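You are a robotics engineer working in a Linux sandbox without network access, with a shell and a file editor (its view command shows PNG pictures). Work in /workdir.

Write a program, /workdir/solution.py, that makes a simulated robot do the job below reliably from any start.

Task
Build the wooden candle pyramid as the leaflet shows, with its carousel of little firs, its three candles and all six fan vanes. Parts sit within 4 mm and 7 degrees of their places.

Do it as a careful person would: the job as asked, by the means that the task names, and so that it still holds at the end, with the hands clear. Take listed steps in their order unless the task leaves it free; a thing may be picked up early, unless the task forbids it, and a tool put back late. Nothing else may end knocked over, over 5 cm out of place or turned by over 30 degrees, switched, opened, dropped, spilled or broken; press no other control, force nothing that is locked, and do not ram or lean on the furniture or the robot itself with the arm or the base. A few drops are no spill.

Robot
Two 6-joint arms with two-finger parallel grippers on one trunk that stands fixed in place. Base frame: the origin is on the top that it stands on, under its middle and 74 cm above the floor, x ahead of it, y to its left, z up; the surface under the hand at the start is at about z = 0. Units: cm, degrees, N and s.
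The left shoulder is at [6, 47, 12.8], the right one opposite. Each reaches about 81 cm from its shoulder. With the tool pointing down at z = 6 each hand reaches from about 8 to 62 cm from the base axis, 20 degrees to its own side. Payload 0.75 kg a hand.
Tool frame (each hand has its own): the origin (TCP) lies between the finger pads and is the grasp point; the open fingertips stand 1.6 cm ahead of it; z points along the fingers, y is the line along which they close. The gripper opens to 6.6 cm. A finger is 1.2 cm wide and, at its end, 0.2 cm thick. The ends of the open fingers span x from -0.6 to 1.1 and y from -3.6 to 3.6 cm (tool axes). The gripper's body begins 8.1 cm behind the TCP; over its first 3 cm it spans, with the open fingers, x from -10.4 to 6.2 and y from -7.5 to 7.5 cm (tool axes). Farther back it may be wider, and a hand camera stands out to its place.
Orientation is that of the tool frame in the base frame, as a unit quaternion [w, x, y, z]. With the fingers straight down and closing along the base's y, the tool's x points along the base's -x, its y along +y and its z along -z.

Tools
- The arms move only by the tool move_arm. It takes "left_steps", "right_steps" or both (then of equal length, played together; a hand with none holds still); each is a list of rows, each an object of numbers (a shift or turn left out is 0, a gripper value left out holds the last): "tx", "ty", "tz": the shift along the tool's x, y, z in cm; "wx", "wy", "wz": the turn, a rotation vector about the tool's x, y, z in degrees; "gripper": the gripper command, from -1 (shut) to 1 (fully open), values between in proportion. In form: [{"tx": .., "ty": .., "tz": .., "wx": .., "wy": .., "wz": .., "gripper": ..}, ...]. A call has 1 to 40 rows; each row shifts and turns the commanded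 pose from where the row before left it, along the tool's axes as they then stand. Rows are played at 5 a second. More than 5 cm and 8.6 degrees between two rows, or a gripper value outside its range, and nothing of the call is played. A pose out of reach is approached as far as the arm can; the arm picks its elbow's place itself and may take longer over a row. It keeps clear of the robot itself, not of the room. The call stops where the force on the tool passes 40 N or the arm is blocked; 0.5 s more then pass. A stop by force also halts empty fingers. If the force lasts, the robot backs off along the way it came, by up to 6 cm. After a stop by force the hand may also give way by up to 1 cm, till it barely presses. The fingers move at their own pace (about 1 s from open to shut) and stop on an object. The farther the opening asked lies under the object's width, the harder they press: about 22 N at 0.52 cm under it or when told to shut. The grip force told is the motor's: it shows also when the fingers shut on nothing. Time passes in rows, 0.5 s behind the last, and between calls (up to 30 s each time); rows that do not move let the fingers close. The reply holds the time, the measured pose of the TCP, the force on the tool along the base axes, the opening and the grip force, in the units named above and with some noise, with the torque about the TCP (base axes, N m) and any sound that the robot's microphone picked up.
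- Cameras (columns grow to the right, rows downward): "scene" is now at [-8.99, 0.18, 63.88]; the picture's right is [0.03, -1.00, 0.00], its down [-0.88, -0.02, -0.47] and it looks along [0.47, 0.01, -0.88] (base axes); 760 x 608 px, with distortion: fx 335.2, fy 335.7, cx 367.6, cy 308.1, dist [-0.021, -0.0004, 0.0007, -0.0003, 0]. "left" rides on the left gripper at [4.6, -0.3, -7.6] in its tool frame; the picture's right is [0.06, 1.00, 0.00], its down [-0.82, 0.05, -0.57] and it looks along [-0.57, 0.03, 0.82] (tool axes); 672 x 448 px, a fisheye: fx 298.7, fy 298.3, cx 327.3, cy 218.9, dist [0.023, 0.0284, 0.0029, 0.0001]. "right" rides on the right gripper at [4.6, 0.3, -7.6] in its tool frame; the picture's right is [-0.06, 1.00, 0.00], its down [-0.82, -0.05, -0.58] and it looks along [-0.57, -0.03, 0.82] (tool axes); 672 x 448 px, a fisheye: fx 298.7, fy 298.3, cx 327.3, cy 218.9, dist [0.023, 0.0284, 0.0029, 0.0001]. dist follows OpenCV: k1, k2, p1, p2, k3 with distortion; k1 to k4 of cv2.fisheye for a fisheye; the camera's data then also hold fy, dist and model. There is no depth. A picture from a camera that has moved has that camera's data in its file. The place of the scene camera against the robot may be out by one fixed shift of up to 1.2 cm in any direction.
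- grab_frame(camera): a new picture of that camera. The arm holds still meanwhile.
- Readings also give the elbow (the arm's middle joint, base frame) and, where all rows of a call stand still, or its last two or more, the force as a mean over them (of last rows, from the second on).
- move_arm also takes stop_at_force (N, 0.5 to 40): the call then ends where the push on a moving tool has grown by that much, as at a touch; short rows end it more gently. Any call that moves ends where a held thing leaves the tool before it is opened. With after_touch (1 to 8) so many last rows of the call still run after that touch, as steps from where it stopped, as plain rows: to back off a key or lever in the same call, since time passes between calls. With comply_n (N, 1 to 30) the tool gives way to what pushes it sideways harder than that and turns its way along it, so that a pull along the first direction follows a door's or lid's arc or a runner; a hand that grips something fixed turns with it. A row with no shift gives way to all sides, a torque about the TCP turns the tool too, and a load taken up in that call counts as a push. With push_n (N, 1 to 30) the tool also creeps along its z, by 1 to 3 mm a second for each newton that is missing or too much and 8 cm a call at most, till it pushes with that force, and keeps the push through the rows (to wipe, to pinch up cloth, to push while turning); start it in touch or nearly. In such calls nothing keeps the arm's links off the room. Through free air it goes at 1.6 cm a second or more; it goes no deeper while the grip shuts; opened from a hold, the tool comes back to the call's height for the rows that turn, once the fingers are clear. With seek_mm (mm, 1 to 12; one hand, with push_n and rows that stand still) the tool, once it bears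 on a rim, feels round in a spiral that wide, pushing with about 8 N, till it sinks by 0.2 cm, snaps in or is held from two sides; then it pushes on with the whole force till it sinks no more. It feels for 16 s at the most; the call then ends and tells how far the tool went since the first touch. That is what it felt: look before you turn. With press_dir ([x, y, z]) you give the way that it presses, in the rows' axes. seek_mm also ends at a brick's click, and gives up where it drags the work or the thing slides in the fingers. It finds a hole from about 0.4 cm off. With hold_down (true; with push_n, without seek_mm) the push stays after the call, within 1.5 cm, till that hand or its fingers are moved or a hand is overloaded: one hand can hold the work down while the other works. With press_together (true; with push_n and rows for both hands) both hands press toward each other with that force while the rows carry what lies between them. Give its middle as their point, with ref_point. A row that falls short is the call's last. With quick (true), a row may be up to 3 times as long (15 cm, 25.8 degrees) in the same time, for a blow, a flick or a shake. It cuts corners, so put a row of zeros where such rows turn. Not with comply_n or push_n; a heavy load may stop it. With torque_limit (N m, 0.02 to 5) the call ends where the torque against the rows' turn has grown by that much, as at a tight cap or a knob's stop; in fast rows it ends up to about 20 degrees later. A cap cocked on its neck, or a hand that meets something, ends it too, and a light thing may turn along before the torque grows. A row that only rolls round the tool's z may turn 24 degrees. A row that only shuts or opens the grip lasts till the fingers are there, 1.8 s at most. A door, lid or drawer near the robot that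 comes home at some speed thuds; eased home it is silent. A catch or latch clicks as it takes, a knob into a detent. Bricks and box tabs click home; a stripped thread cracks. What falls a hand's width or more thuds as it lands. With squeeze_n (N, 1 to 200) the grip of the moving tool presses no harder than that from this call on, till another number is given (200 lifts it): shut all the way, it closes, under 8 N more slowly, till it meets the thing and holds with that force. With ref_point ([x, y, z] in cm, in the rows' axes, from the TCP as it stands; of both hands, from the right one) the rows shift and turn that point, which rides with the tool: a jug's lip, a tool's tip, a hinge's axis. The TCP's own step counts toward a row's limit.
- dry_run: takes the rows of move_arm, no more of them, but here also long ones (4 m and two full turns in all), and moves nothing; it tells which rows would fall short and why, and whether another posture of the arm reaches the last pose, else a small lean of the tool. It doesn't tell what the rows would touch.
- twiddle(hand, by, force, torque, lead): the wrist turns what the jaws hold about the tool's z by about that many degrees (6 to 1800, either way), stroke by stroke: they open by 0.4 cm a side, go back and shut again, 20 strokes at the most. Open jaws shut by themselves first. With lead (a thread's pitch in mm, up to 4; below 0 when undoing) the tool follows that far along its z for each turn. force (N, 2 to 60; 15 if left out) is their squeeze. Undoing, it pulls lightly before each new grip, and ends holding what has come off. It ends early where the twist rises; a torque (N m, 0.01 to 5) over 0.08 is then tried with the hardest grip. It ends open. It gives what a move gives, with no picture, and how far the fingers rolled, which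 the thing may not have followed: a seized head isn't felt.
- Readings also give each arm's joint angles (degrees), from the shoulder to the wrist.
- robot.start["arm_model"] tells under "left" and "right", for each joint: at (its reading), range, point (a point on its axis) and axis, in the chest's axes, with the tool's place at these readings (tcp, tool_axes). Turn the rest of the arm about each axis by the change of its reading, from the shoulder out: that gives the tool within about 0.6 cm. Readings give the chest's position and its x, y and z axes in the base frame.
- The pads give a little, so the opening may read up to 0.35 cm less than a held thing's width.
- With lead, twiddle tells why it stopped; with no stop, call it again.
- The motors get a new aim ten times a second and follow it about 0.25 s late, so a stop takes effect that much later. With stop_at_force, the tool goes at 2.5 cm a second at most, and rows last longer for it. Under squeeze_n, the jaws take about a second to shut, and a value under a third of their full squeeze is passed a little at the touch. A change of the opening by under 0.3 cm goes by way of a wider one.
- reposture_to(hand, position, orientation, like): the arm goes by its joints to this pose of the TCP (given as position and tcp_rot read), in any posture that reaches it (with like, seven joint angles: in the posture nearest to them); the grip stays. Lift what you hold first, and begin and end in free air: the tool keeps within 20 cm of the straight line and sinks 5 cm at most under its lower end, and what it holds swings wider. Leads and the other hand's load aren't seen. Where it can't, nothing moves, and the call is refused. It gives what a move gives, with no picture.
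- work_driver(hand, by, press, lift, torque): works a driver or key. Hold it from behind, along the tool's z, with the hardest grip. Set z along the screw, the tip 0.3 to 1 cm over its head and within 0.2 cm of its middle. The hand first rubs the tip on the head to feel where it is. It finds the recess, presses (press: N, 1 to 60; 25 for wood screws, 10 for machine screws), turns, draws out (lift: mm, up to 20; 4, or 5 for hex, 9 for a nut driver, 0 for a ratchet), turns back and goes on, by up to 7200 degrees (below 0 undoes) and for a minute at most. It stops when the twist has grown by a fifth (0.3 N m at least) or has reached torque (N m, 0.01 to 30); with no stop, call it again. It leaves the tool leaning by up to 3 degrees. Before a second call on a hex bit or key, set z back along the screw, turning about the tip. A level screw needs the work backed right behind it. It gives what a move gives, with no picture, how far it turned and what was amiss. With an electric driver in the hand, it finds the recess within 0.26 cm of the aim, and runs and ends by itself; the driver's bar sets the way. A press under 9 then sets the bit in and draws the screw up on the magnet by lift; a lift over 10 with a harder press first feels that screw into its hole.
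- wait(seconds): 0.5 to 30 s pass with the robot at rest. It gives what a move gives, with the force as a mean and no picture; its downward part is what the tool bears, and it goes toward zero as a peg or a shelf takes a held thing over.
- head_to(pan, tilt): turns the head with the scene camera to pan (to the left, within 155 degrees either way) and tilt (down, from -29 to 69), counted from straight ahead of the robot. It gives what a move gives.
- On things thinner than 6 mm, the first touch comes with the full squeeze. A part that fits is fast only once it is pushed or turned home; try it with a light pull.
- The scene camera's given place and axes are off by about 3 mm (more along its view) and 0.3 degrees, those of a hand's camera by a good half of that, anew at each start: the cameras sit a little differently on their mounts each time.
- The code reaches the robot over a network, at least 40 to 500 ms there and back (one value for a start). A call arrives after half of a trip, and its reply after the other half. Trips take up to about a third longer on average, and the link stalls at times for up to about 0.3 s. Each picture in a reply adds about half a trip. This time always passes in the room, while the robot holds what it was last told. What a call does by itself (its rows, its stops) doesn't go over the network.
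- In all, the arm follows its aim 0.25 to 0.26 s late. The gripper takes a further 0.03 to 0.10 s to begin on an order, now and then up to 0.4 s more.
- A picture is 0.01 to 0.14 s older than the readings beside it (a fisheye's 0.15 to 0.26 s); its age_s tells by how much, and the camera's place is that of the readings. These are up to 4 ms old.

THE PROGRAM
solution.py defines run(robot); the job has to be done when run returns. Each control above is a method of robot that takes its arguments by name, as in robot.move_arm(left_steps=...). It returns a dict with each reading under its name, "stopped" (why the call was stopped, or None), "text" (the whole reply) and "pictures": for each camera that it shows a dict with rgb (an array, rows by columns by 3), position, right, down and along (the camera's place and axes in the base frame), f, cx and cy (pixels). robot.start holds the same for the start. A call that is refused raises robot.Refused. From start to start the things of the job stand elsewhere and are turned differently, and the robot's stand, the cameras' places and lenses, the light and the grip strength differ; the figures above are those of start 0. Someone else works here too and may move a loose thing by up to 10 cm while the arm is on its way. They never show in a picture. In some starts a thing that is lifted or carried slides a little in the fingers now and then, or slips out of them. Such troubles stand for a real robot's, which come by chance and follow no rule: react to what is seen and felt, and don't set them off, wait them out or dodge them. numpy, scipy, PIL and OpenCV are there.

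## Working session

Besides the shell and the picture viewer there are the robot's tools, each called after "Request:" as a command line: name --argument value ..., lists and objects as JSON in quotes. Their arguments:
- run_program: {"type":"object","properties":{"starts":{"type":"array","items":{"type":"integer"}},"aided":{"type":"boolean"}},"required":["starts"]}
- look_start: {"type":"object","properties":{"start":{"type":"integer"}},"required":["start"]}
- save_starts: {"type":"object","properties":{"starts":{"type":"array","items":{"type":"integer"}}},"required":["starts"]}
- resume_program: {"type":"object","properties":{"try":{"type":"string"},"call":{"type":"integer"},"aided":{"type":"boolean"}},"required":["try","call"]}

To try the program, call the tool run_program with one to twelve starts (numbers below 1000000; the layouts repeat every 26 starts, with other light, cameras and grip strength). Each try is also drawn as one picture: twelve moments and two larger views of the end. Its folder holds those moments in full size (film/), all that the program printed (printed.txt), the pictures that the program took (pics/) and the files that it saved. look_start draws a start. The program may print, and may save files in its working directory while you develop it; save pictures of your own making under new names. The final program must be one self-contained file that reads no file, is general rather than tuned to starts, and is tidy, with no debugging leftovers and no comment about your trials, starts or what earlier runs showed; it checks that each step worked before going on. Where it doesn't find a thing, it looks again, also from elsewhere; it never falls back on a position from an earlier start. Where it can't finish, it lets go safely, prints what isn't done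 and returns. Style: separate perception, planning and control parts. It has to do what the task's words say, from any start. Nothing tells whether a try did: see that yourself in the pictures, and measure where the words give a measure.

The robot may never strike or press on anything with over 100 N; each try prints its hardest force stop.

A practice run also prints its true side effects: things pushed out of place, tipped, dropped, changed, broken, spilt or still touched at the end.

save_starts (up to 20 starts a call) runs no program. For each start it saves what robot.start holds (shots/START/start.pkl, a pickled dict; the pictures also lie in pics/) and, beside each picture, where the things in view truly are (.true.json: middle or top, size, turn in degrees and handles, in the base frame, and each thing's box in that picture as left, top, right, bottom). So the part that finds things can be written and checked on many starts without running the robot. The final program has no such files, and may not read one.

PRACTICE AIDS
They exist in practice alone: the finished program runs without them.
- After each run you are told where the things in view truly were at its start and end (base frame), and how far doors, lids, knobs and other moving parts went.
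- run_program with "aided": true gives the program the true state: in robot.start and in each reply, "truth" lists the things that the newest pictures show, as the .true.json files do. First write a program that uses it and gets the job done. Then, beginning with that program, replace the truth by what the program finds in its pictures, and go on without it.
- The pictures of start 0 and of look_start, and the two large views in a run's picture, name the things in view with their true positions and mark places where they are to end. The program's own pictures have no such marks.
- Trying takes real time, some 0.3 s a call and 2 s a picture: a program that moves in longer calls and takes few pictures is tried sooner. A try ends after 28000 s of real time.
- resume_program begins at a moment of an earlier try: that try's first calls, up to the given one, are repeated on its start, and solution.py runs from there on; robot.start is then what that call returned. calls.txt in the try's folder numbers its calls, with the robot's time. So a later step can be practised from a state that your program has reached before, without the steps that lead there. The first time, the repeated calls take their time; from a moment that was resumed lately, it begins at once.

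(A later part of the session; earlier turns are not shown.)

```bash
cd /workdir; ls -la src dev | head -120; cat src/35_search.py
```

```text
dev:
total 492
drwxr-xr-x 5 agent agent   4096 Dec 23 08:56 .
drwxr-xr-x 8 agent agent   4096 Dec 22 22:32 ..
-rwxr-xr-x 1 agent agent    452 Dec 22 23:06 build.sh
-rw-r--r-- 1 agent agent    300 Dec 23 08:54 carry.sh
-rw-r--r-- 1 agent agent   2177 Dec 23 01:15 dbg.py
-rwxr-xr-x 1 agent agent    441 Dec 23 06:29 dl.sh
-rw-r--r-- 1 agent agent    569 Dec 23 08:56 e.py
-rw-r--r-- 1 agent agent   1937 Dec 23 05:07 e2.py
-rw-r--r-- 1 agent agent    413 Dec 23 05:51 ed.py
-rw-r--r-- 1 agent agent    820 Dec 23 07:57 ends.py
-rw-r--r-- 1 agent agent    921 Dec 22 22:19 ex1.py
-rw-r--r-- 1 agent agent   1807 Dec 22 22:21 ex2.py
-rw-r--r-- 1 agent agent   1527 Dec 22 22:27 ex3.py
-rw-r--r-- 1 agent agent   3524 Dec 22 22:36 ex4.py
-rw-r--r-- 1 agent agent   3058 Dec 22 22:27 ex_lib.py
-rw-r--r-- 1 agent agent 126280 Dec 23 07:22 final_0725.py
drwxr-xr-x 2 agent agent   4096 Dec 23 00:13 layouts
-rwxr-xr-x 1 agent agent    389 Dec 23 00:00 lg.sh
-rw-r--r-- 1 agent agent   1242 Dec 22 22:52 load.py
-rw-r--r-- 1 agent agent   5876 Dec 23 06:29 mock.py
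-rw-r--r-- 1 agent agent   6095 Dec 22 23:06 old_job.py
-rw-r--r-- 1 agent agent   4133 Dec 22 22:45 pparts.py
-rw-r--r-- 1 agent agent   6463 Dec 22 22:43 pshapes.py
drwxr-xr-x 2 agent agent   4096 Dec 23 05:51 src_bak_0550
drwxr-xr-x 2 agent agent   4096 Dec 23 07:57 src_bak_0800
-rw-r--r-- 1 agent agent    529 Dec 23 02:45 stats.py
-rw-r--r-- 1 agent agent    912 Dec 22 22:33 t1.py
-rw-r--r-- 1 agent agent    818 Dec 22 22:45 t10.py
-rw-r--r-- 1 agent agent   1581 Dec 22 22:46 t11.py
-rw-r--r-- 1 agent agent   1544 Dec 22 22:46 t12.py
-rw-r--r-- 1 agent agent   1465 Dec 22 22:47 t13.py
-rw-r--r-- 1 agent agent    809 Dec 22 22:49 t14.py
-rw-r--r-- 1 agent agent   1817 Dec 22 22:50 t15.py
-rw-r--r-- 1 agent agent   2079 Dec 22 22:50 t16.py
-rw-r--r-- 1 agent agent   1199 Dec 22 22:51 t17.py
-rw-r--r-- 1 agent agent   1992 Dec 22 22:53 t18.py
-rw-r--r-- 1 agent agent    436 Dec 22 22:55 t19.py
-rw-r--r-- 1 agent agent   1368 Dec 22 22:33 t2.py
-rw-r--r-- 1 agent agent   2090 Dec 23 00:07 t20.py
-rw-r--r-- 1 agent agent    575 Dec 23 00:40 t21.py
-rw-r--r-- 1 agent agent    148 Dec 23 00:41 t22.py
-rw-r--r-- 1 agent agent    352 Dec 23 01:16 t23.py
-rw-r--r-- 1 agent agent   1660 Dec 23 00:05 t24.py
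-rw-r--r-- 1 agent agent    786 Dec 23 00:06 t25.py
-rw-r--r-- 1 agent agent    706 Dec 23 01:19 t26.py
-rw-r--r-- 1 agent agent    788 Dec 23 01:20 t27.py
-rw-r--r-- 1 agent agent    546 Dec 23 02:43 t28.py
-rw-r--r-- 1 agent agent   1318 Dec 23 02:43 t29.py
-rw-r--r-- 1 agent agent   1541 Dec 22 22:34 t3.py
-rw-r--r-- 1 agent agent   1376 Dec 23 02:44 t30.py
-rw-r--r-- 1 agent agent   1037 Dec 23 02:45 t31.py
-rw-r--r-- 1 agent agent    801 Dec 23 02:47 t32.py
-rw-r--r-- 1 agent agent   1474 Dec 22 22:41 t4.py
-rw-r--r-- 1 agent agent    979 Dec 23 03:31 t40.py
-rw-r--r-- 1 agent agent    740 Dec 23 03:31 t41.py
-rw-r--r-- 1 agent agent    717 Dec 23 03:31 t42.py
-rw-r--r-- 1 agent agent    721 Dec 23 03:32 t43.py
-rw-r--r-- 1 agent agent   1885 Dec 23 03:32 t44.py
-rw-r--r-- 1 agent agent    527 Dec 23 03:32 t45.py
-rw-r--r-- 1 agent agent     76 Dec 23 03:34 t46.py
-rw-r--r-- 1 agent agent    231 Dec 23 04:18 t47.py
-rw-r--r-- 1 agent agent   1384 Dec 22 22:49 t4b.py
-rw-r--r-- 1 agent agent   1955 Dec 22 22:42 t5.py
-rw-r--r-- 1 agent agent   1107 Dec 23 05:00 t50.py
-rw-r--r-- 1 agent agent   1725 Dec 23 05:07 t51.py
-rw-r--r-- 1 agent agent    536 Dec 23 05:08 t52.py
-rw-r--r-- 1 agent agent   2116 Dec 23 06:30 t53.py
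-rw-r--r-- 1 agent agent   1676 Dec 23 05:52 t54.py
-rw-r--r-- 1 agent agent    488 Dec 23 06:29 t55.py
-rw-r--r-- 1 agent agent    309 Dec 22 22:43 t6.py
-rw-r--r-- 1 agent agent   1002 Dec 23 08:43 t60.py
-rw-r--r-- 1 agent agent    863 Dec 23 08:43 t61.py
-rw-r--r-- 1 agent agent    169 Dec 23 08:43 t62.py
-rw-r--r-- 1 agent agent   1069 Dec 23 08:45 t63.py
-rw-r--r-- 1 agent agent    608 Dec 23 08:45 t64.py
-rw-r--r-- 1 agent agent   1097 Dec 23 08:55 t65.py
-rw-r--r-- 1 agent agent   1789 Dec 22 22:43 t7.py
-rw-r--r-- 1 agent agent    407 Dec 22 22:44 t8.py
-rw-r--r-- 1 agent agent   1095 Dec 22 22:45 t9.py
-rw-r--r-- 1 agent agent   7989 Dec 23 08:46 tail.py
-rw-r--r-- 1 agent agent   2428 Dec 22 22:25 util.py
-rw-r--r-- 1 agent agent    152 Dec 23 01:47 x_cap.py
-rw-r--r-- 1 agent agent   1611 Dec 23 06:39 x_d1.py
-rw-r--r-- 1 agent agent   2148 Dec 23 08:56 x_d2.py
-rw-r--r-- 1 agent agent   1561 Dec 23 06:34 x_drop.py
-rw-r--r-- 1 agent agent   1647 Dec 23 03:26 x_dry.py
-rw-r--r-- 1 agent agent    172 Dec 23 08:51 x_l.py
-rw-r--r-- 1 agent agent   3260 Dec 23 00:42 x_vane.py

src:
total 152
drwxr-xr-x 2 agent agent  4096 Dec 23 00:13 .
drwxr-xr-x 8 agent agent  4096 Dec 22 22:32 ..
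-rw-r--r-- 1 agent agent   447 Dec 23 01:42 00_head.py
-rw-r--r-- 1 agent agent  3640 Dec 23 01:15 10_geometry.py
-rw-r--r-- 1 agent agent  3878 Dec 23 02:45 12_kinematics.py
-rw-r--r-- 1 agent agent  2165 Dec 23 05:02 15_paint.py
-rw-r--r-- 1 agent agent  8054 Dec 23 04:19 20_shape.py
-rw-r--r-- 1 agent agent 11548 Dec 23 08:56 25_parts.py
-rw-r--r-- 1 agent agent 11955 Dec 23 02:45 30_view.py
-rw-r--r-- 1 agent agent 16819 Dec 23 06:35 35_search.py
-rw-r--r-- 1 agent agent 14710 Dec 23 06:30 40_world.py
-rw-r--r-- 1 agent agent 29079 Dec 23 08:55 50_plan.py
-rw-r--r-- 1 agent agent  7062 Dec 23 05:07 60_arm.py
-rw-r--r-- 1 agent agent 12241 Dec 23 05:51 70_steps.py
-rw-r--r-- 1 agent agent  6091 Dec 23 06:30 80_job.py
# ======================================================================================
# Perception 4: the things on the table, and finding them in a picture
# ======================================================================================

ZONE = np.array([(-6, -37), (73, 55)])      # the part of the table that is searched
ON_TABLE = (0.5, 0.5, 0.03, 0.6, 0.6, 10)   # sigmas of a pose, along and about the room's axes
PROPPED = (0.5, 0.5, 0.4, 12, 12, 12)
FLAT = (0.3, 0.3, 0.01, 0.02, 0.02, 2)
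PADS = pose((0.33, 0, 1))                   # where the fingers hold, in the tool's axes
IN_HAND = (0.25, 0.03, 0.25, 1, 6, 1)       # sigmas of a held part, along and about those axes


class Thing:
    """A thing and what is believed of its pose, relative to what bears or holds it."""

    halo = 0.05
    meant_for = None        # the socket that it was picked up for

    def __init__(self, kind, where, spread=ON_TABLE, host=None, socket=None):
        self.kind = kind
        self.put(where, spread, host, socket)

    def put(self, where, spread, host=None, socket=None, about=None):
        """Believe it to be at this pose, to within sigmas in given axes, its socket's or the room's."""
        self.host, self.socket, self.spread = host, socket, spread
        if about is None:
            about = where @ pose(min(socket.travel, 2) / 2 * Z) if socket else pose(where[:3, 3])
        self.link = Link(inverse(host.pose) @ where if host else where,
                         covariance(spread, about, where))

    @property
    def shape(self):
        return self.kind.shape

    @property
    def chain(self):
        return (self.host.chain if self.host else []) + [self.link]

    @property
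    def pose(self):
        return chain_pose(self.chain)

    @property
    def middle(self):
        return apply(self.pose, self.shape.middle)

    @property
    def cloud(self):
        return apply(self.pose, self.kind.cloud)

    @property
    def sample(self):
        return apply(self.pose, self.kind.sample)


def in_zone(points):
    return ((points[:, :2] > ZONE[0]) & (points[:, :2] < ZONE[1])).all(1)


def seated(host, socket):
    """A new part that sits home in a socket."""
    return Thing(socket.kind, host.pose @ socket.pose @ socket.droop, socket.spread, host, socket)


def patches(view, shape, place):
    """The outlines of a shape's solids and holes in a view: (height, paint, polygon)."""
    facing = (view.pose[:3, 3] - apply(place, shape.middle)) @ place[:3, 2] > 0
    groups = list(zip(shape.corners, shape.paints)) + [(rim, HOLE) for rim in shape.holes if facing]
    points = apply(place, np.vstack([corners for corners, _ in groups]))
    pixels = np.clip(view.project(points), -2000, 3000).astype(np.float32)
    ahead = apply(inverse(view.pose), points)[:, 2] > 0.5
    ends = np.cumsum([len(corners) for corners, _ in groups])
    spans = [slice(end - len(corners), end) for (corners, _), end in zip(groups, ends)]
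    return [(points[span, 2].max() + 0.05 * (paint == HOLE), paint, cv2.convexHull(pixels[span])[:, 0])
            for (_, paint), span in zip(groups, spans) if ahead[span].all()]


def painted(all_patches, size, origin=(0, 0)):
    """An image of the patches' paints, with 255 where there is none."""
    image = np.full((size[1], size[0]), 255, np.uint8)
    for _, paint, polygon in sorted(all_patches, key=lambda patch: patch[0]):
        cv2.fillConvexPoly(image, np.round((polygon - origin) * 16).astype(np.int32), paint, 8, 4)
    return image


def grown(mask, pixels):
    disc = cv2.getStructuringElement(cv2.MORPH_ELLIPSE, (2 * pixels + 1,) * 2)
    return cv2.dilate(mask.astype(np.uint8), disc) > 0


def overlap(a, b, margin=-0.1):
    """The share of one thing that lies inside another, or within a margin round it."""
    return (b.shape.distances(apply(inverse(b.pose), a.cloud[::5])) < margin).mean()


def clash(a, b):
    """Whether two things would have to share their space."""
    return overlap(a, b) > 0.12 or (a.kind is b.kind and np.linalg.norm(a.middle - b.middle) < 1.5)


class Search:
    """Finds things in a view, by the colours that its known things do not account for."""

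    def __init__(self, view, refuted=()):
        self.view, self.refuted = view, refuted
        self.matches, self.drawn, self.scores = {}, {}, {}

    def match(self, paint):
        """From 0 to 1 for each pixel: how much it looks like this material."""
        if paint not in self.matches:
            self.matches[paint] = self.likeness(paint).astype(np.float32)
        return self.matches[paint]

    def likeness(self, paint):
        colours = self.view.smooth / self.view.white
        if paint == HOLE:
            grey = self.view.smooth.mean(2)
            patch = np.ones((25, 25) if self.view.fisheye else (7, 7))
            around = cv2.morphologyEx(grey, cv2.MORPH_CLOSE, patch)
            return np.clip(6 * (around - grey) / (around + 20) - 0.3, 0, 1)
        match = paint_match(colours, paint)
        if paint == BEECH:
            return match * np.interp(colours.mean(2), (0.42, 0.55), (0.48, 1))
        if paint == NAVY and (felt := self.match(FELT) > 0.5).any():
            blue = colour_features(colours)[..., 1]
            return np.maximum(np.interp(blue - np.median(blue[felt]), (0.05, 0.13), (0, 1)),
                              match - self.match(FELT))
        return match

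    def sketch(self, without=None):
        """An image of the known things' paints, with 255 where there is none."""
        for thing, (shape, chain) in self.view.things.items():
            if thing not in self.drawn:
                self.drawn[thing] = patches(self.view, shape, chain_pose(chain))
        return painted([patch for thing in self.view.things for patch in self.drawn[thing]
                        if patch[1] != without], self.view.size)

    def plain_white(self):
        """The leaflet and the bare table, but for bright ridges such as a candle makes there."""
        scenery, grey = self.sketch(), self.view.smooth.mean(2)
        patch = np.ones((50, 50) if self.view.fisheye else (12, 12))
        relief = grey / (cv2.morphologyEx(grey, cv2.MORPH_OPEN, patch) + 1)
        ridges = (relief > 1.09) & (relief < 1.5) & ~grown((scenery != 255) | (self.match(WHITE) < 0.1), 7)
        return grown(scenery >= CLUTTER, 3 + 3 * self.view.fisheye) & (self.match(WHITE) > 0.3) & ~ridges

    def evidence(self, kind):
        """For each of a kind's materials, an image from -1 (not it) to 1 (it, unaccounted for)."""
        known, least = self.sketch(without=FELT), 0.3
        accounted = (known == CLUTTER) | (known == BLACK) | (self.match(BLACK) - self.match(FELT) > 0.3)
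        if kind is CANDLE:
            accounted |= self.plain_white()
            least = np.maximum(least, 0.8 * self.match(WHITE))
        for paint in {NAVY, GREEN} - {kind.paint}:
            accounted |= grown(self.match(paint) - self.match(FELT) > 0.4, 1)
        for paint in set(np.unique(known)) - {255, CLUTTER, BLACK}:
            accounted |= grown(known == paint, 2 + 2 * self.view.fisheye) & (self.match(paint) > least)
        return {paint: np.where(accounted, np.float32(-0.1), 2 * self.match(paint) - 1)
                for paint in kind.shape.paints} | {HOLE: (2 * self.match(HOLE) - 1) * (known == 255)}

    def seeds(self, kind, maps):
        """The patches of the picture that may be such a thing: (middle, half size)."""
        mask = (maps[kind.paint] > 0).astype(np.uint8)
        if kind is DISC:
            mask = grown((maps[HOLE] > 0) & (cv2.blur(mask * 1.0, (25, 25)) > 0.75), 5)
        else:
            mask = cv2.morphologyEx(mask, cv2.MORPH_OPEN, np.ones((2, 2)))
        _, _, stats, middles = cv2.connectedComponentsWithStats(mask.astype(np.uint8))
        spots = self.view.on_level(middles, 1)
        areas = stats[:, 4] * (np.linalg.norm(spots - self.view.pose[:3, 3], axis=1)
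                               / self.view.focal[0]) ** 2
        full = np.prod(np.sort(np.ptp(kind.cloud, axis=0))[1:])
        wanted = in_zone(spots) & (areas > 0.05 * full * (kind is not DISC)) & (areas < 12 * full)
        wanted[0] = False
        return [(middles[i], stats[i, 2:4] / 2) for i in np.argsort(-areas) if wanted[i]][:30]

    def slide(self, kind, where, maps, reach):
        """Shift a pose over the table, by up to reach px, to where the colours suit it best."""
        own = patches(self.view, kind.shape, where)
        corners = np.vstack([polygon for _, _, polygon in own])
        rim = int(np.clip(0.05 * np.ptp(corners, axis=0).max(), 2, 8))
        origin = np.floor(corners.min(0)).astype(int) - rim - 1
        size = np.ceil(corners.max(0)).astype(int) + rim + 2 - origin
        if size.max() > 700:
            return -1.0, where
        sketch = painted(own, size, origin)
        body = sketch != 255
        ring = grown(body, rim + 1) & ~grown(body, 1)
        reach = np.broadcast_to(reach, 2).astype(int)
        crop = np.float32([[1, 0, reach[0] - origin[0]], [0, 1, reach[1] - origin[1]]])
        scores = 0
        for paint in set(np.unique(sketch)) - {255}:
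            weights = (sketch == paint) / body.sum()
            if paint == HOLE:
                weights *= (0.5 if kind is DISC else 0.15) / weights.sum()
            if paint == kind.paint:
                weights = 0.7 * weights - 0.3 * ring / ring.sum()
            region = cv2.warpAffine(maps[paint], crop, (size + 2 * reach).tolist(),
                                    flags=cv2.INTER_NEAREST)
            scores = scores + cv2.matchTemplate(region, weights.astype(np.float32), cv2.TM_CCORR)
        _, score, _, best = cv2.minMaxLoc(scores)
        middle = apply(where, kind.shape.middle)
        target = self.view.on_level(self.view.project(middle) + best - reach, middle[2])[0]
        return score, shifted(where, target - middle)

    def guesses(self, kind, maps, seed, rests):
        """The best few poses for a thing at a seed, as (score, pose, its sigmas)."""
        middle, half = seed
        best = []
        for rest, spread in rests:
            tried = []
            span = kind.symmetry if rest[2, 2] > 0.999 else 360
            for yaw in np.arange(0, max(span, 1), 10 if kind in LEAFLET else 6):
                where = turn(yaw * Z) @ rest
                centre = apply(where, kind.shape.middle)
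                where = shifted(where, self.view.on_level(middle, centre[2])[0] - centre)
                tried.append(self.slide(kind, where, maps, np.minimum(half, 60) + 3))
            best += [(*self.slide(kind, where, maps, 4), spread)
                     for _, where in sorted(tried, key=lambda guess: -guess[0])[:2]]
        return [guess for guess in best if guess[0] > max(0.1, max(g[0] for g in best) - 0.2)]

    def propped(self, kind, where):
        """A pose that looks much like a flat one, but rests on the known things that it covers."""
        points, lifts = apply(where, kind.sample), np.arange(0, 5, 0.2)
        rays = self.view.pose[:3, 3] - points
        rays /= rays[:, 2:]
        clear = self.view.unhidden(np.vstack(points + lifts[:, None, None] * rays))
        needs = lifts[clear.reshape(len(lifts), -1).argmax(0)] * self.shows(kind, points)
        if np.sum(needs > 0.3) < 2:
            return None
        offsets = points - points.mean(0)
        slopes = np.array(list(product(np.linspace(-0.6, 0.6, 25), repeat=2)))
        planes = slopes @ offsets[:, :2].T
        heights = (np.where(needs > 0, needs, -points[:, 2]) - planes).max(1)
        lowest = np.argmin(heights + 0.5 * (slopes ** 2).sum(1))
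        lifted = points + (heights[lowest] + planes[lowest, :, None]) * rays
        tilt = Rotation.align_vectors(lifted - lifted.mean(0), offsets)[0].as_matrix()
        return pose(lifted.mean(0), tilt) @ shifted(where, -points.mean(0))

    def shows(self, kind, points):
        """At which points in the room the picture has one of a kind's materials."""
        return np.max([self.match_at(paint, points) for paint in set(kind.shape.paints)], 0) > 0.5

    def match_at(self, paint, points):
        columns, rows = np.clip(self.view.project(points).round(), 0, self.view.size - 1).astype(int).T
        return self.match(paint)[rows, columns]

    def judge(self, thing, maps):
        """Fit a supposed thing to the edges, and score how well edges and colours suit it."""
        self.view.add(thing)
        fit([(self.view, thing)], [thing.link], (5, 3, 2))
        edges = Outline(self.view, thing).support()
        del self.view.things[thing]
        colours = self.slide(thing.kind, thing.pose, maps, 0)[0]
        self.scores[thing] = (min(edges + colours, 0.3 + 3 * colours, 0.2 + 3 * edges)
                              - 0.12 * self.oddity(thing))
        return self.scores[thing]

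    def oddity(self, thing):
        """How many points speak against a supposed thing, whatever the picture shows."""
        count = sum(clash(thing, other) for other in self.refuted)
        if thing.kind in LEAFLET and not thing.socket:
            count += angle_between(thing.pose[2, :3], thing.kind.rests[0][2, :3]) > 20
            count += thing.spread is PROPPED
            count += 2 * any(overlap(thing, other) > 0.02 for other in self.neighbours(thing))
            count += 9 * (thing.cloud[:, 2].min() > 1.5
                          and not any(overlap(thing, other, 0.8) for other in self.neighbours(thing)))
        return count

    def neighbours(self, thing):
        return [other for other in self.view.things
                if isinstance(other, Thing) and other not in (thing, thing.host)]

    def accept(self, thing, least):
        """Add a supposed thing to the view if it has room and the picture bears it out."""
        if (self.judge(thing, self.evidence(thing.kind)) > least
                and not any(clash(thing, other) for other in self.neighbours(thing))):
            self.view.add(thing)
        return thing in self.view.things

    def find(self, kind, count=1):
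        """Up to count new things of a kind that lie about on the table."""
        rests = [(rest, ON_TABLE if kind in LEAFLET else FLAT) for rest in kind.rests]
        if kind is FIR:
            rests += [(lying(0.75, 63), PROPPED)]
        if kind is CANDLE:
            rests += [(pose(2 * Z), ON_TABLE)]      # on its rack or on the base
        maps = self.evidence(kind)
        hopefuls = [Thing(kind, where, spread) for seed in self.seeds(kind, maps) * (count > 0)
                    for _, where, spread in self.guesses(kind, maps, seed, rests)]
        hopefuls += [Thing(kind, self.slide(kind, where, maps, 4)[1], PROPPED) for flat in hopefuls
                     if kind in LEAFLET and (where := self.propped(kind, flat.pose)) is not None]
        found, least = [], 0.35 if kind in RACKS else 0.7
        for thing in sorted(hopefuls, key=lambda thing: -self.judge(thing, maps)):
            if len(found) < count and self.scores[thing] > least and self.accept(thing, least):
                found.append(thing)
        return found + (self.find(kind, count - len(found)) if 0 < len(found) < count else [])

    def find_racked(self, kind):
        """A rack with the parts that stand in it, the rack turned the way that suits best."""
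        groups = [[]]
        for rack in self.find(kind):
            del self.view.things[rack]
            for yaw in (0, 180):
                group = [Thing(kind, rack.pose @ turn(yaw * Z), FLAT)]
                self.accept(group[0], -9)
                group += [part for part in (seated(group[0], socket) for socket in kind.sockets)
                          if self.accept(part, 0.7 if part.kind in (FIR, VANE) else -0.5)]
                groups.append(group)
                for thing in group:
                    self.view.things.pop(thing, None)
        best = max(groups, key=lambda group: sum(max(self.scores[t] - 0.4, 0) for t in group))
        for thing in best:
            self.view.add(thing)
        return best

    def find_mat(self):
        """The mat and what stands round it."""
        grid = np.stack(np.meshgrid(*map(np.arange, *ZONE), [0], indexing='ij'), -1)[:, :, 0]
        pixels = self.view.project(grid.reshape(-1, 3)).reshape(*grid.shape[:2], 2)
        colours = self.view.colours(pixels) / self.view.white
        cover = cv2.blur(paint_match(colours, FELT) - paint_match(colours, WHITE), (73, 35),
                         borderType=cv2.BORDER_CONSTANT)
        if cover.max() < 0.2:
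            return []
        mat = Thing(MAT, pose(grid.reshape(-1, 3)[cover.argmax()]), (1, 1, *FLAT[2:]))
        self.view.add(mat)
        fit([(self.view, mat)], [mat.link], (8, 5, 3))
        surroundings = Thing(SURROUNDINGS, mat.pose, FLAT, mat)
        self.view.add(surroundings)
        return [mat, surroundings]
```

```bash
cd /workdir; cat src/80_job.py; cat src/70_steps.py
```

```text
# ======================================================================================
# Control 3: the job
# ======================================================================================

HEAD_VIEWS = ((12, 58), (45, 55), (-30, 55))        # pan and tilt
SEARCH_SPOTS = {'left': ((45, 38), (48, 15), (25, 25), (20, 5)),
                'right': ((45, -25), (52, -3), (25, -20), (20, 0))}
PATIENCE = 10           # tries without progress after which the job is given up


class Builder:
    def __init__(self, robot):
        self.robot, readings = robot, dict(robot.start)
        self.arms = [Arm(robot, side, readings) for side in PARKS]
        self.world = World()
        self.eyes = Eyes(robot, self.arms, self.world)
        self.planner = Planner(self.arms, self.world)
        self.hands = Hands(self.arms, self.world, self.eyes, self.planner)

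    def head_views(self):
        for pan, tilt in HEAD_VIEWS:
            self.robot.head_to(pan=pan, tilt=tilt)
            yield self.eyes.look()

    def views(self):
        """Views of the table: the head's with the hands clear, and then the hands' own."""
        self.hands.park(*self.arms)
        yield from self.head_views()
        for arm in self.arms:
            for spot in SEARCH_SPOTS[arm.side]:
                if view := self.hands.peek(arm, np.array([[*spot, 0.5]]), (34, 40)):
                    yield view
            self.hands.park(arm)

    def prepare(self):
        """Take the arms out of the picture, survey the table and calibrate the arms on it."""
        for arm in self.arms:
            raised = shifted(arm.pose, max(PARKS[arm.side][2] - arm.pose[2, 3], 0) * Z)
            arm.travel([arm.kin.limited(arm.kin.solve(hand))
                        for hand in (raised, self.hands.parking(arm))])
        for survey in self.head_views():
            self.eyes.discover(survey)
            if self.world.of(BASE):
                break
        else:
            raise Setback('the base is not found')
        views = [survey]
        for arm in self.arms:
            views += self.calibrate(arm, views)
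        self.world.forget(*self.world.loose(DISC, FIR, VANE))   # the head will now place them better

    def calibrate(self, arm, others):
        """Calibrate an arm on views of its own, together with other views; gives its own."""
        views = []
        for joints in self.planner.calibration_poses(arm, 5):
            if self.hands.can_go(arm, arm.kin.forward(joints)):
                view = self.eyes.look(arm)
                if self.eyes.register(arm, view, first=not views):
                    views.append(view)
                    self.eyes.calibrate(others + views)
        self.hands.park(arm)
        while len(views) >= 3:
            worst = max(views, key=self.eyes.discord)
            if self.eyes.discord(worst) < 1:
                return views
            views.remove(worst)
            self.eyes.calibrate(others + views)
        raise Setback(f'the {arm.side} hand does not see the base well')

    def inspect(self):
        """See whether all is in its place, and look on from elsewhere while a part is not found."""
        for view in self.views():
            for thing in self.eyes.review(view):
                if thing in self.world.built(*LEAFLET):
                    self.hands.examine(thing)
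            if not any(map(self.world.missing, LEAFLET)):
                break

    def choose(self, kind):
        """The next move for a kind of part; while there is none, the parts are looked for afresh."""
        views = self.views()
        while not (move := self.planner.first_move(kind)):
            if not (view := next(views, None)):
                self.world.forget(*self.world.loose(kind))
                raise Setback(f'no {kind.name} is found that can be taken')
            self.eyes.review(view, doubtful=self.world.spare(kind))
        return move

    def advance(self, setbacks):
        """Take the next step of the leaflet, or what leads up to it."""
        kind, held = self.world.to_do()[0], self.world.on(*self.arms)
        if held:
            return self.hands.deliver(held[0], shelve=held[0].kind is not kind or setbacks % 3 == 0)
        move = self.choose(kind)
        self.hands.pick(move)
        self.hands.deliver(move.part)

    def proceed(self, setbacks):
        """Go on by a step, with a look at everything at the outset, after a setback and at the end."""
        if setbacks or not self.world.built(*LEAFLET):
            self.hands.disengage()
            self.inspect()
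        if self.world.to_do():
            self.advance(setbacks)
        if not self.world.to_do():
            self.inspect()

    def build(self):
        """Go through the leaflet for as long as there is progress."""
        tries = setbacks = most = 0
        while tries < PATIENCE:
            worked = persevere(lambda: self.proceed(setbacks), 1)
            if worked and not self.world.to_do():
                return
            if len(self.world.built(*LEAFLET)) > most:
                tries, setbacks, most = 0, 0, len(self.world.built(*LEAFLET))
            tries, setbacks = tries + 1, setbacks + (not worked)

    def stand_down(self):
        """Lay down whatever is held, and take the hands clear."""
        self.hands.disengage()
        for part in self.world.on(*self.arms):
            self.hands.deliver(part, shelve=True)
        self.hands.park(*self.arms)


def persevere(step, tries=4):
    """Repeat a step until it passes without a setback; tells whether it did."""
    for _ in range(tries):
        try:
            step()
            return True
        except Setback as setback:
            print('Setback:', setback)
    return False


def run(robot):
    builder = Builder(robot)
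    if persevere(builder.prepare):
        builder.build()
    persevere(builder.stand_down)
    lacking = [f'{LEAFLET[kind] - len(builder.world.built(kind))} x {kind.name}'
               for kind in builder.world.to_do()]
    print('Not fitted: ' + ', '.join(lacking) if lacking else 'The pyramid is built.')
# ======================================================================================
# Control 2: the steps that move one part
# ======================================================================================

PARKS = {'left': (25, 43, 28), 'right': (25, -36, 28)}
GAP = 0.45              # how far before its socket a part is lined up
PRESS = 0.9             # how far beyond a touch the soft arm is aimed to press lightly
HOME = 0.2              # how far above its seat a part still counts as home
PEG = 1.3               # the length of a pillar's peg


def sideways(step):
    return np.hypot(step[0], step[1])


class Hands:
    """Moves parts with one hand while the other one's camera watches."""

    def __init__(self, arms, world, eyes, planner):
        self.arms, self.world, self.eyes, self.planner = arms, world, eyes, planner

    def other(self, arm):
        return self.arms[arm is self.arms[0]]

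    def can_go(self, arm, hand, width=None):
        """Travel to a hand pose, if there is a free way."""
        route = self.planner.space(arm).route(arm.kin.solve(hand), max(arm.width, width or 0))
        if route and not (near(hand, arm.pose, 0.3, 1) and abs((width or arm.width) - arm.width) < 0.5):
            arm.travel(route, width)
        return bool(route)

    def go(self, arm, hand, width=None):
        """Travel to a hand pose, with the other arm parked first if it bars the way."""
        other = self.other(arm)
        if not (self.can_go(arm, hand, width) or
                self.can_go(other, self.parking(other)) and self.can_go(arm, hand, width)):
            self.planner.failed.append(hand)
            raise Setback(f'the {arm.side} arm has no free way')

    def parking(self, arm):
        place = np.array(PARKS[arm.side], float)
        return pose(place, rot(heading(place - arm.kin.shoulder) * Z) @ rot(180 * Y))

    def park(self, *arms):
        for arm in arms:
            self.go(arm, self.parking(arm))

    def make_way(self, move):
        """Park the idle arm if it stands in the way of a move."""
        helper = self.other(move.arm)
        if min(self.planner.space_beside(helper, move).clearance(helper.joints, helper.width)) < 2.5:
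            self.park(helper)

    def watch(self, move):
        """Let the idle hand watch a move's end if it can; gives the arms that will see it."""
        helper = self.other(move.arm)
        if any(self.can_go(helper, hand, OPEN)
               for hand in islice(self.planner.watch_poses(helper, move), 4)):
            return [move.arm, helper]
        self.make_way(move)
        return [move.arm]

    def peek(self, arm, spots, distances, subject=None):
        """A view of some points from a hand that goes there for it; None if it cannot."""
        hands = islice(self.planner.lookouts(arm, spots, distances, subject), 3)
        if not self.world.on(arm) and any(self.can_go(arm, hand, OPEN) for hand in hands):
            return self.eyes.look(arm)
        return None

    def examine(self, thing):
        """Look at a thing from near, with either hand in turn, and forget it if it is not there."""
        for arm in self.arms:
            self.park(self.other(arm))
            view = self.peek(arm, thing.sample, (20, 28), thing)
            if view and self.eyes.confirm(view, thing):
                return
        self.world.forget(thing)
        raise Setback(f'a {thing.kind.name} is not in its place')

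    def approach(self, move):
        """Stand off from a part, planning the move anew each time that it is seen from near."""
        part = move.part
        for _ in range(4):
            arm = move.arm
            self.make_way(move)
            self.go(arm, backed(move.hands[0]), viewing_width(move.width))
            if not self.eyes.confirm(self.eyes.look(arm), part):
                self.world.forget(part)
                self.world.refuted.append(part)
                raise Setback(f'the {part.kind.name} is not where it was')
            move = self.planner.next_move(part.kind, [part])
            if not move:
                break
            if move.arm is arm and near(backed(move.hands[0]), arm.pose, 1.5, 13):
                return move
        raise Setback(f'the {part.kind.name} cannot be taken as it lies')

    def pick(self, move):
        move = self.approach(move)
        arm, part = move.arm, move.part
        self.grasp(move, move.hands[0], move.start.where)
        part.meant_for = move.goal.socket
        arm.follow(arm.line(shifted(arm.pose, move.start.rise * Z), 0.6))
        self.check_hold(part, [arm])

    def grasp(self, move, hand, where):
        """Advance to a hand pose and shut on the move's part, which should then be in this pose."""
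        arm, part = move.arm, move.part
        arm.reach(backed(hand, STANDOFF - 1), approach_width(move.width), 0.3)
        arm.reach(hand)
        if near(hand, arm.pose, 0.7, 6):
            arm.shut()
        if abs(arm.width + PAD_GIVE - move.width) > 0.2 + 0.08 * move.width:
            self.planner.failed.append(hand)
            self.leave(arm, approach_width(max(move.width, arm.width)))
            raise Setback(f'the fingers missed the {part.kind.name}')
        part.put(arm.pose @ inverse(hand) @ where, IN_HAND, arm, about=arm.pose @ PADS)

    def check_hold(self, part, watchers, marks=()):
        """See how a part sits in the fingers, and where it is against some other things."""
        views = [self.eyes.look(arm) for arm in watchers]
        supports = self.eyes.measure(views, [part, *marks])
        if part.host.width < EMPTY:
            raise Setback(f'the {part.kind.name} has left the fingers')
        for thing, seen in zip([part, *marks[:1]], supports):
            if seen < 0.6 * SEEN:
                raise Setback(f'the {thing.kind.name} is not seen where it should be')

    def leave(self, arm, width):
        arm.let_go(width)
        arm.follow(arm.line(backed(arm.pose)))

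    def deliver(self, part, shelve=False):
        """Set a held part into its socket, or else lay it down to be taken in a better way."""
        move = self.planner.delivery(part, shelve)
        if not move:
            raise Setback(f'the {part.kind.name} cannot be set down as it is held')
        self.make_way(move)
        self.go(move.arm, shifted(move.hands[0], move.goal.rise * Z))
        if move.goal.socket:
            self.fit_in(move, self.watch(move))
        else:
            self.lay_down(move)

    def lay_down(self, move):
        arm, part = move.arm, move.part
        self.check_hold(part, [arm])
        down = just_over_table(part, part.pose) @ inverse(part.link.pose)
        arm.follow(arm.line(down, 0.5), free=False)
        part.put(part.pose, PROPPED)
        self.leave(arm, viewing_width(move.width))
        if not self.eyes.confirm(self.eyes.look(arm), part):
            self.world.forget(part)

    def fit_in(self, move, watchers):
        """Bring a part home and let it go; if the fingers kept it short, take it higher up for the rest."""
        for regrips in (2, 1, 0):
            self.bring_home(move, watchers)
            hand = move.arm.pose
            self.release(move, watchers)
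            if self.height(move) < HOME or not regrips:
                break
            self.grasp(move, shifted(hand, min(self.height(move) + 0.1, 0.5) * Z), move.part.pose)

    def release(self, move, watchers):
        """Let a part go in its socket, and see how it sits there."""
        part, socket, short = move.part, move.goal.socket, self.height(move)
        short *= short > HOME
        part.put(self.stations(move)[-1] @ pose(short / 2 * Z) @ socket.droop,
                 socket.spread + short * np.eye(6)[2], move.goal.host, socket)
        self.leave(move.arm, parting_width(move.width))
        if self.eyes.measure([self.eyes.look(watcher) for watcher in watchers], [part])[0] <= SEEN:
            self.examine(part)

    def height(self, move):
        """How far a move's part is above its seat."""
        return step_between(self.stations(move)[-1], move.part.pose)[2]

    def stations(self, move):
        """The poses in which a part meets what it goes into or onto, and then its pose at home."""
        part, socket = move.part, move.goal.socket
        home = nearest_twin(move.goal.host.pose @ socket.pose, part.pose,
                            ROUND if socket.turns else part.kind.symmetry)
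        if part.kind is YOKE:
            tip = apply(self.world.built(SPINDLE)[0].pose, 2 * SPINDLE.shape.middle)
            return [pose(tip, home[:3, :3]), home @ pose(PEG * Z), home]
        return [home @ pose(socket.travel * Z), home]

    def ahead(self, move):
        """The stations that the part has yet to pass, the last one being its home."""
        *gates, home = self.stations(move)
        steps = [step_between(gate, move.part.pose) for gate in gates]
        return [gate for gate, step in zip(gates, steps)
                if step[2] > -ENTERED or sideways(step) > 1] + [home]

    def bring_home(self, move, watchers):
        """Look, line up and push by turns, until the part is home, or nearly so and goes no further."""
        arm, part, before = move.arm, move.part, np.inf
        nearly = np.clip(move.goal.socket.travel / 2, 1, 3)
        marks = [move.goal.host] + (self.world.built(SPINDLE, PILLAR) if part.kind is YOKE else [])
        for _ in range(10):
            self.check_hold(part, watchers, marks)
            (station, *further), height = self.ahead(move), self.height(move)
            if not further and (height < HOME or before - 0.1 < height < nearly):
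                return
            if not further or self.line_up(part, station):
                self.push(move)
            before = height
        self.planner.failed.append(arm.pose)
        raise Setback(f'the {part.kind.name} does not go in')

    def line_up(self, part, gate):
        """Bring a part just before a gate; tells whether it is there without another look."""
        arm, ready = part.host, gate @ pose(GAP * Z)
        hand, miss = ready @ inverse(part.link.pose), step_between(ready, part.pose)
        if sideways(miss) > 2 or not near(ready, part.pose, 9, 14) or arm.kin.slack(arm.kin.solve(hand)) < -4:
            raise Setback(f'the {part.kind.name} is far from where it was meant to be')
        if miss[2] < 0.1 - GAP:
            arm.follow(arm.line(shifted(arm.pose, (0.4 - miss[2]) * Z)))
            return False
        if sideways(miss) < 0.06 and near(ready, part.pose, 0.3, 1.5):
            return True
        close = near(ready, part.pose, 0.8, 3)
        miss = arm.settle(hand, part.link.pose[:3, 3], 0.07 if close else 0.2)
        return close and sideways(miss) < 0.2

    def push(self, move):
        """Press a part on through its next station, stirring it round if it does not yield."""
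        arm, part = move.arm, move.part
        station, *further = self.ahead(move)
        grasp = inverse(part.link.pose)
        pressed = station @ pose(-(PRESS if further else 0.5 * PRESS) * Z) @ grasp
        through = -ENTERED - 0.05 if further else 1
        arm.follow(arm.line(pressed, 0.3 if further else 0.8), free=False)
        if step_between(station, part.pose)[2] > through:
            arm.stir(shifted(pressed, (arm.pose[2, 3] - PRESS - pressed[2, 3]) * Z))
        if len(further) == 1 and step_between(station, part.pose)[2] < through:
            self.push(move)

    def disengage(self):
        """After a setback: see whether a hand still has its part, and draw part and hands clear."""
        for part in self.world.on(*self.arms):
            arm = part.host
            arm.shut()
            gates = [host.pose @ socket.pose @ pose(socket.travel * Z)
                     for host, socket in self.world.vacancies(part.kind)]
            rise = HOVER + max([0] + [gate[2, 3] - part.pose[2, 3] for gate in gates
                                      if sideways(step_between(gate, part.pose)) < 6])
            arm.follow(arm.line(shifted(arm.pose, rise * Z), 0.8))
            if arm.width < EMPTY:
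                self.world.forget(part)
        for arm in self.arms:
            if way := self.planner.space(arm).escape():
                arm.travel(way)
```

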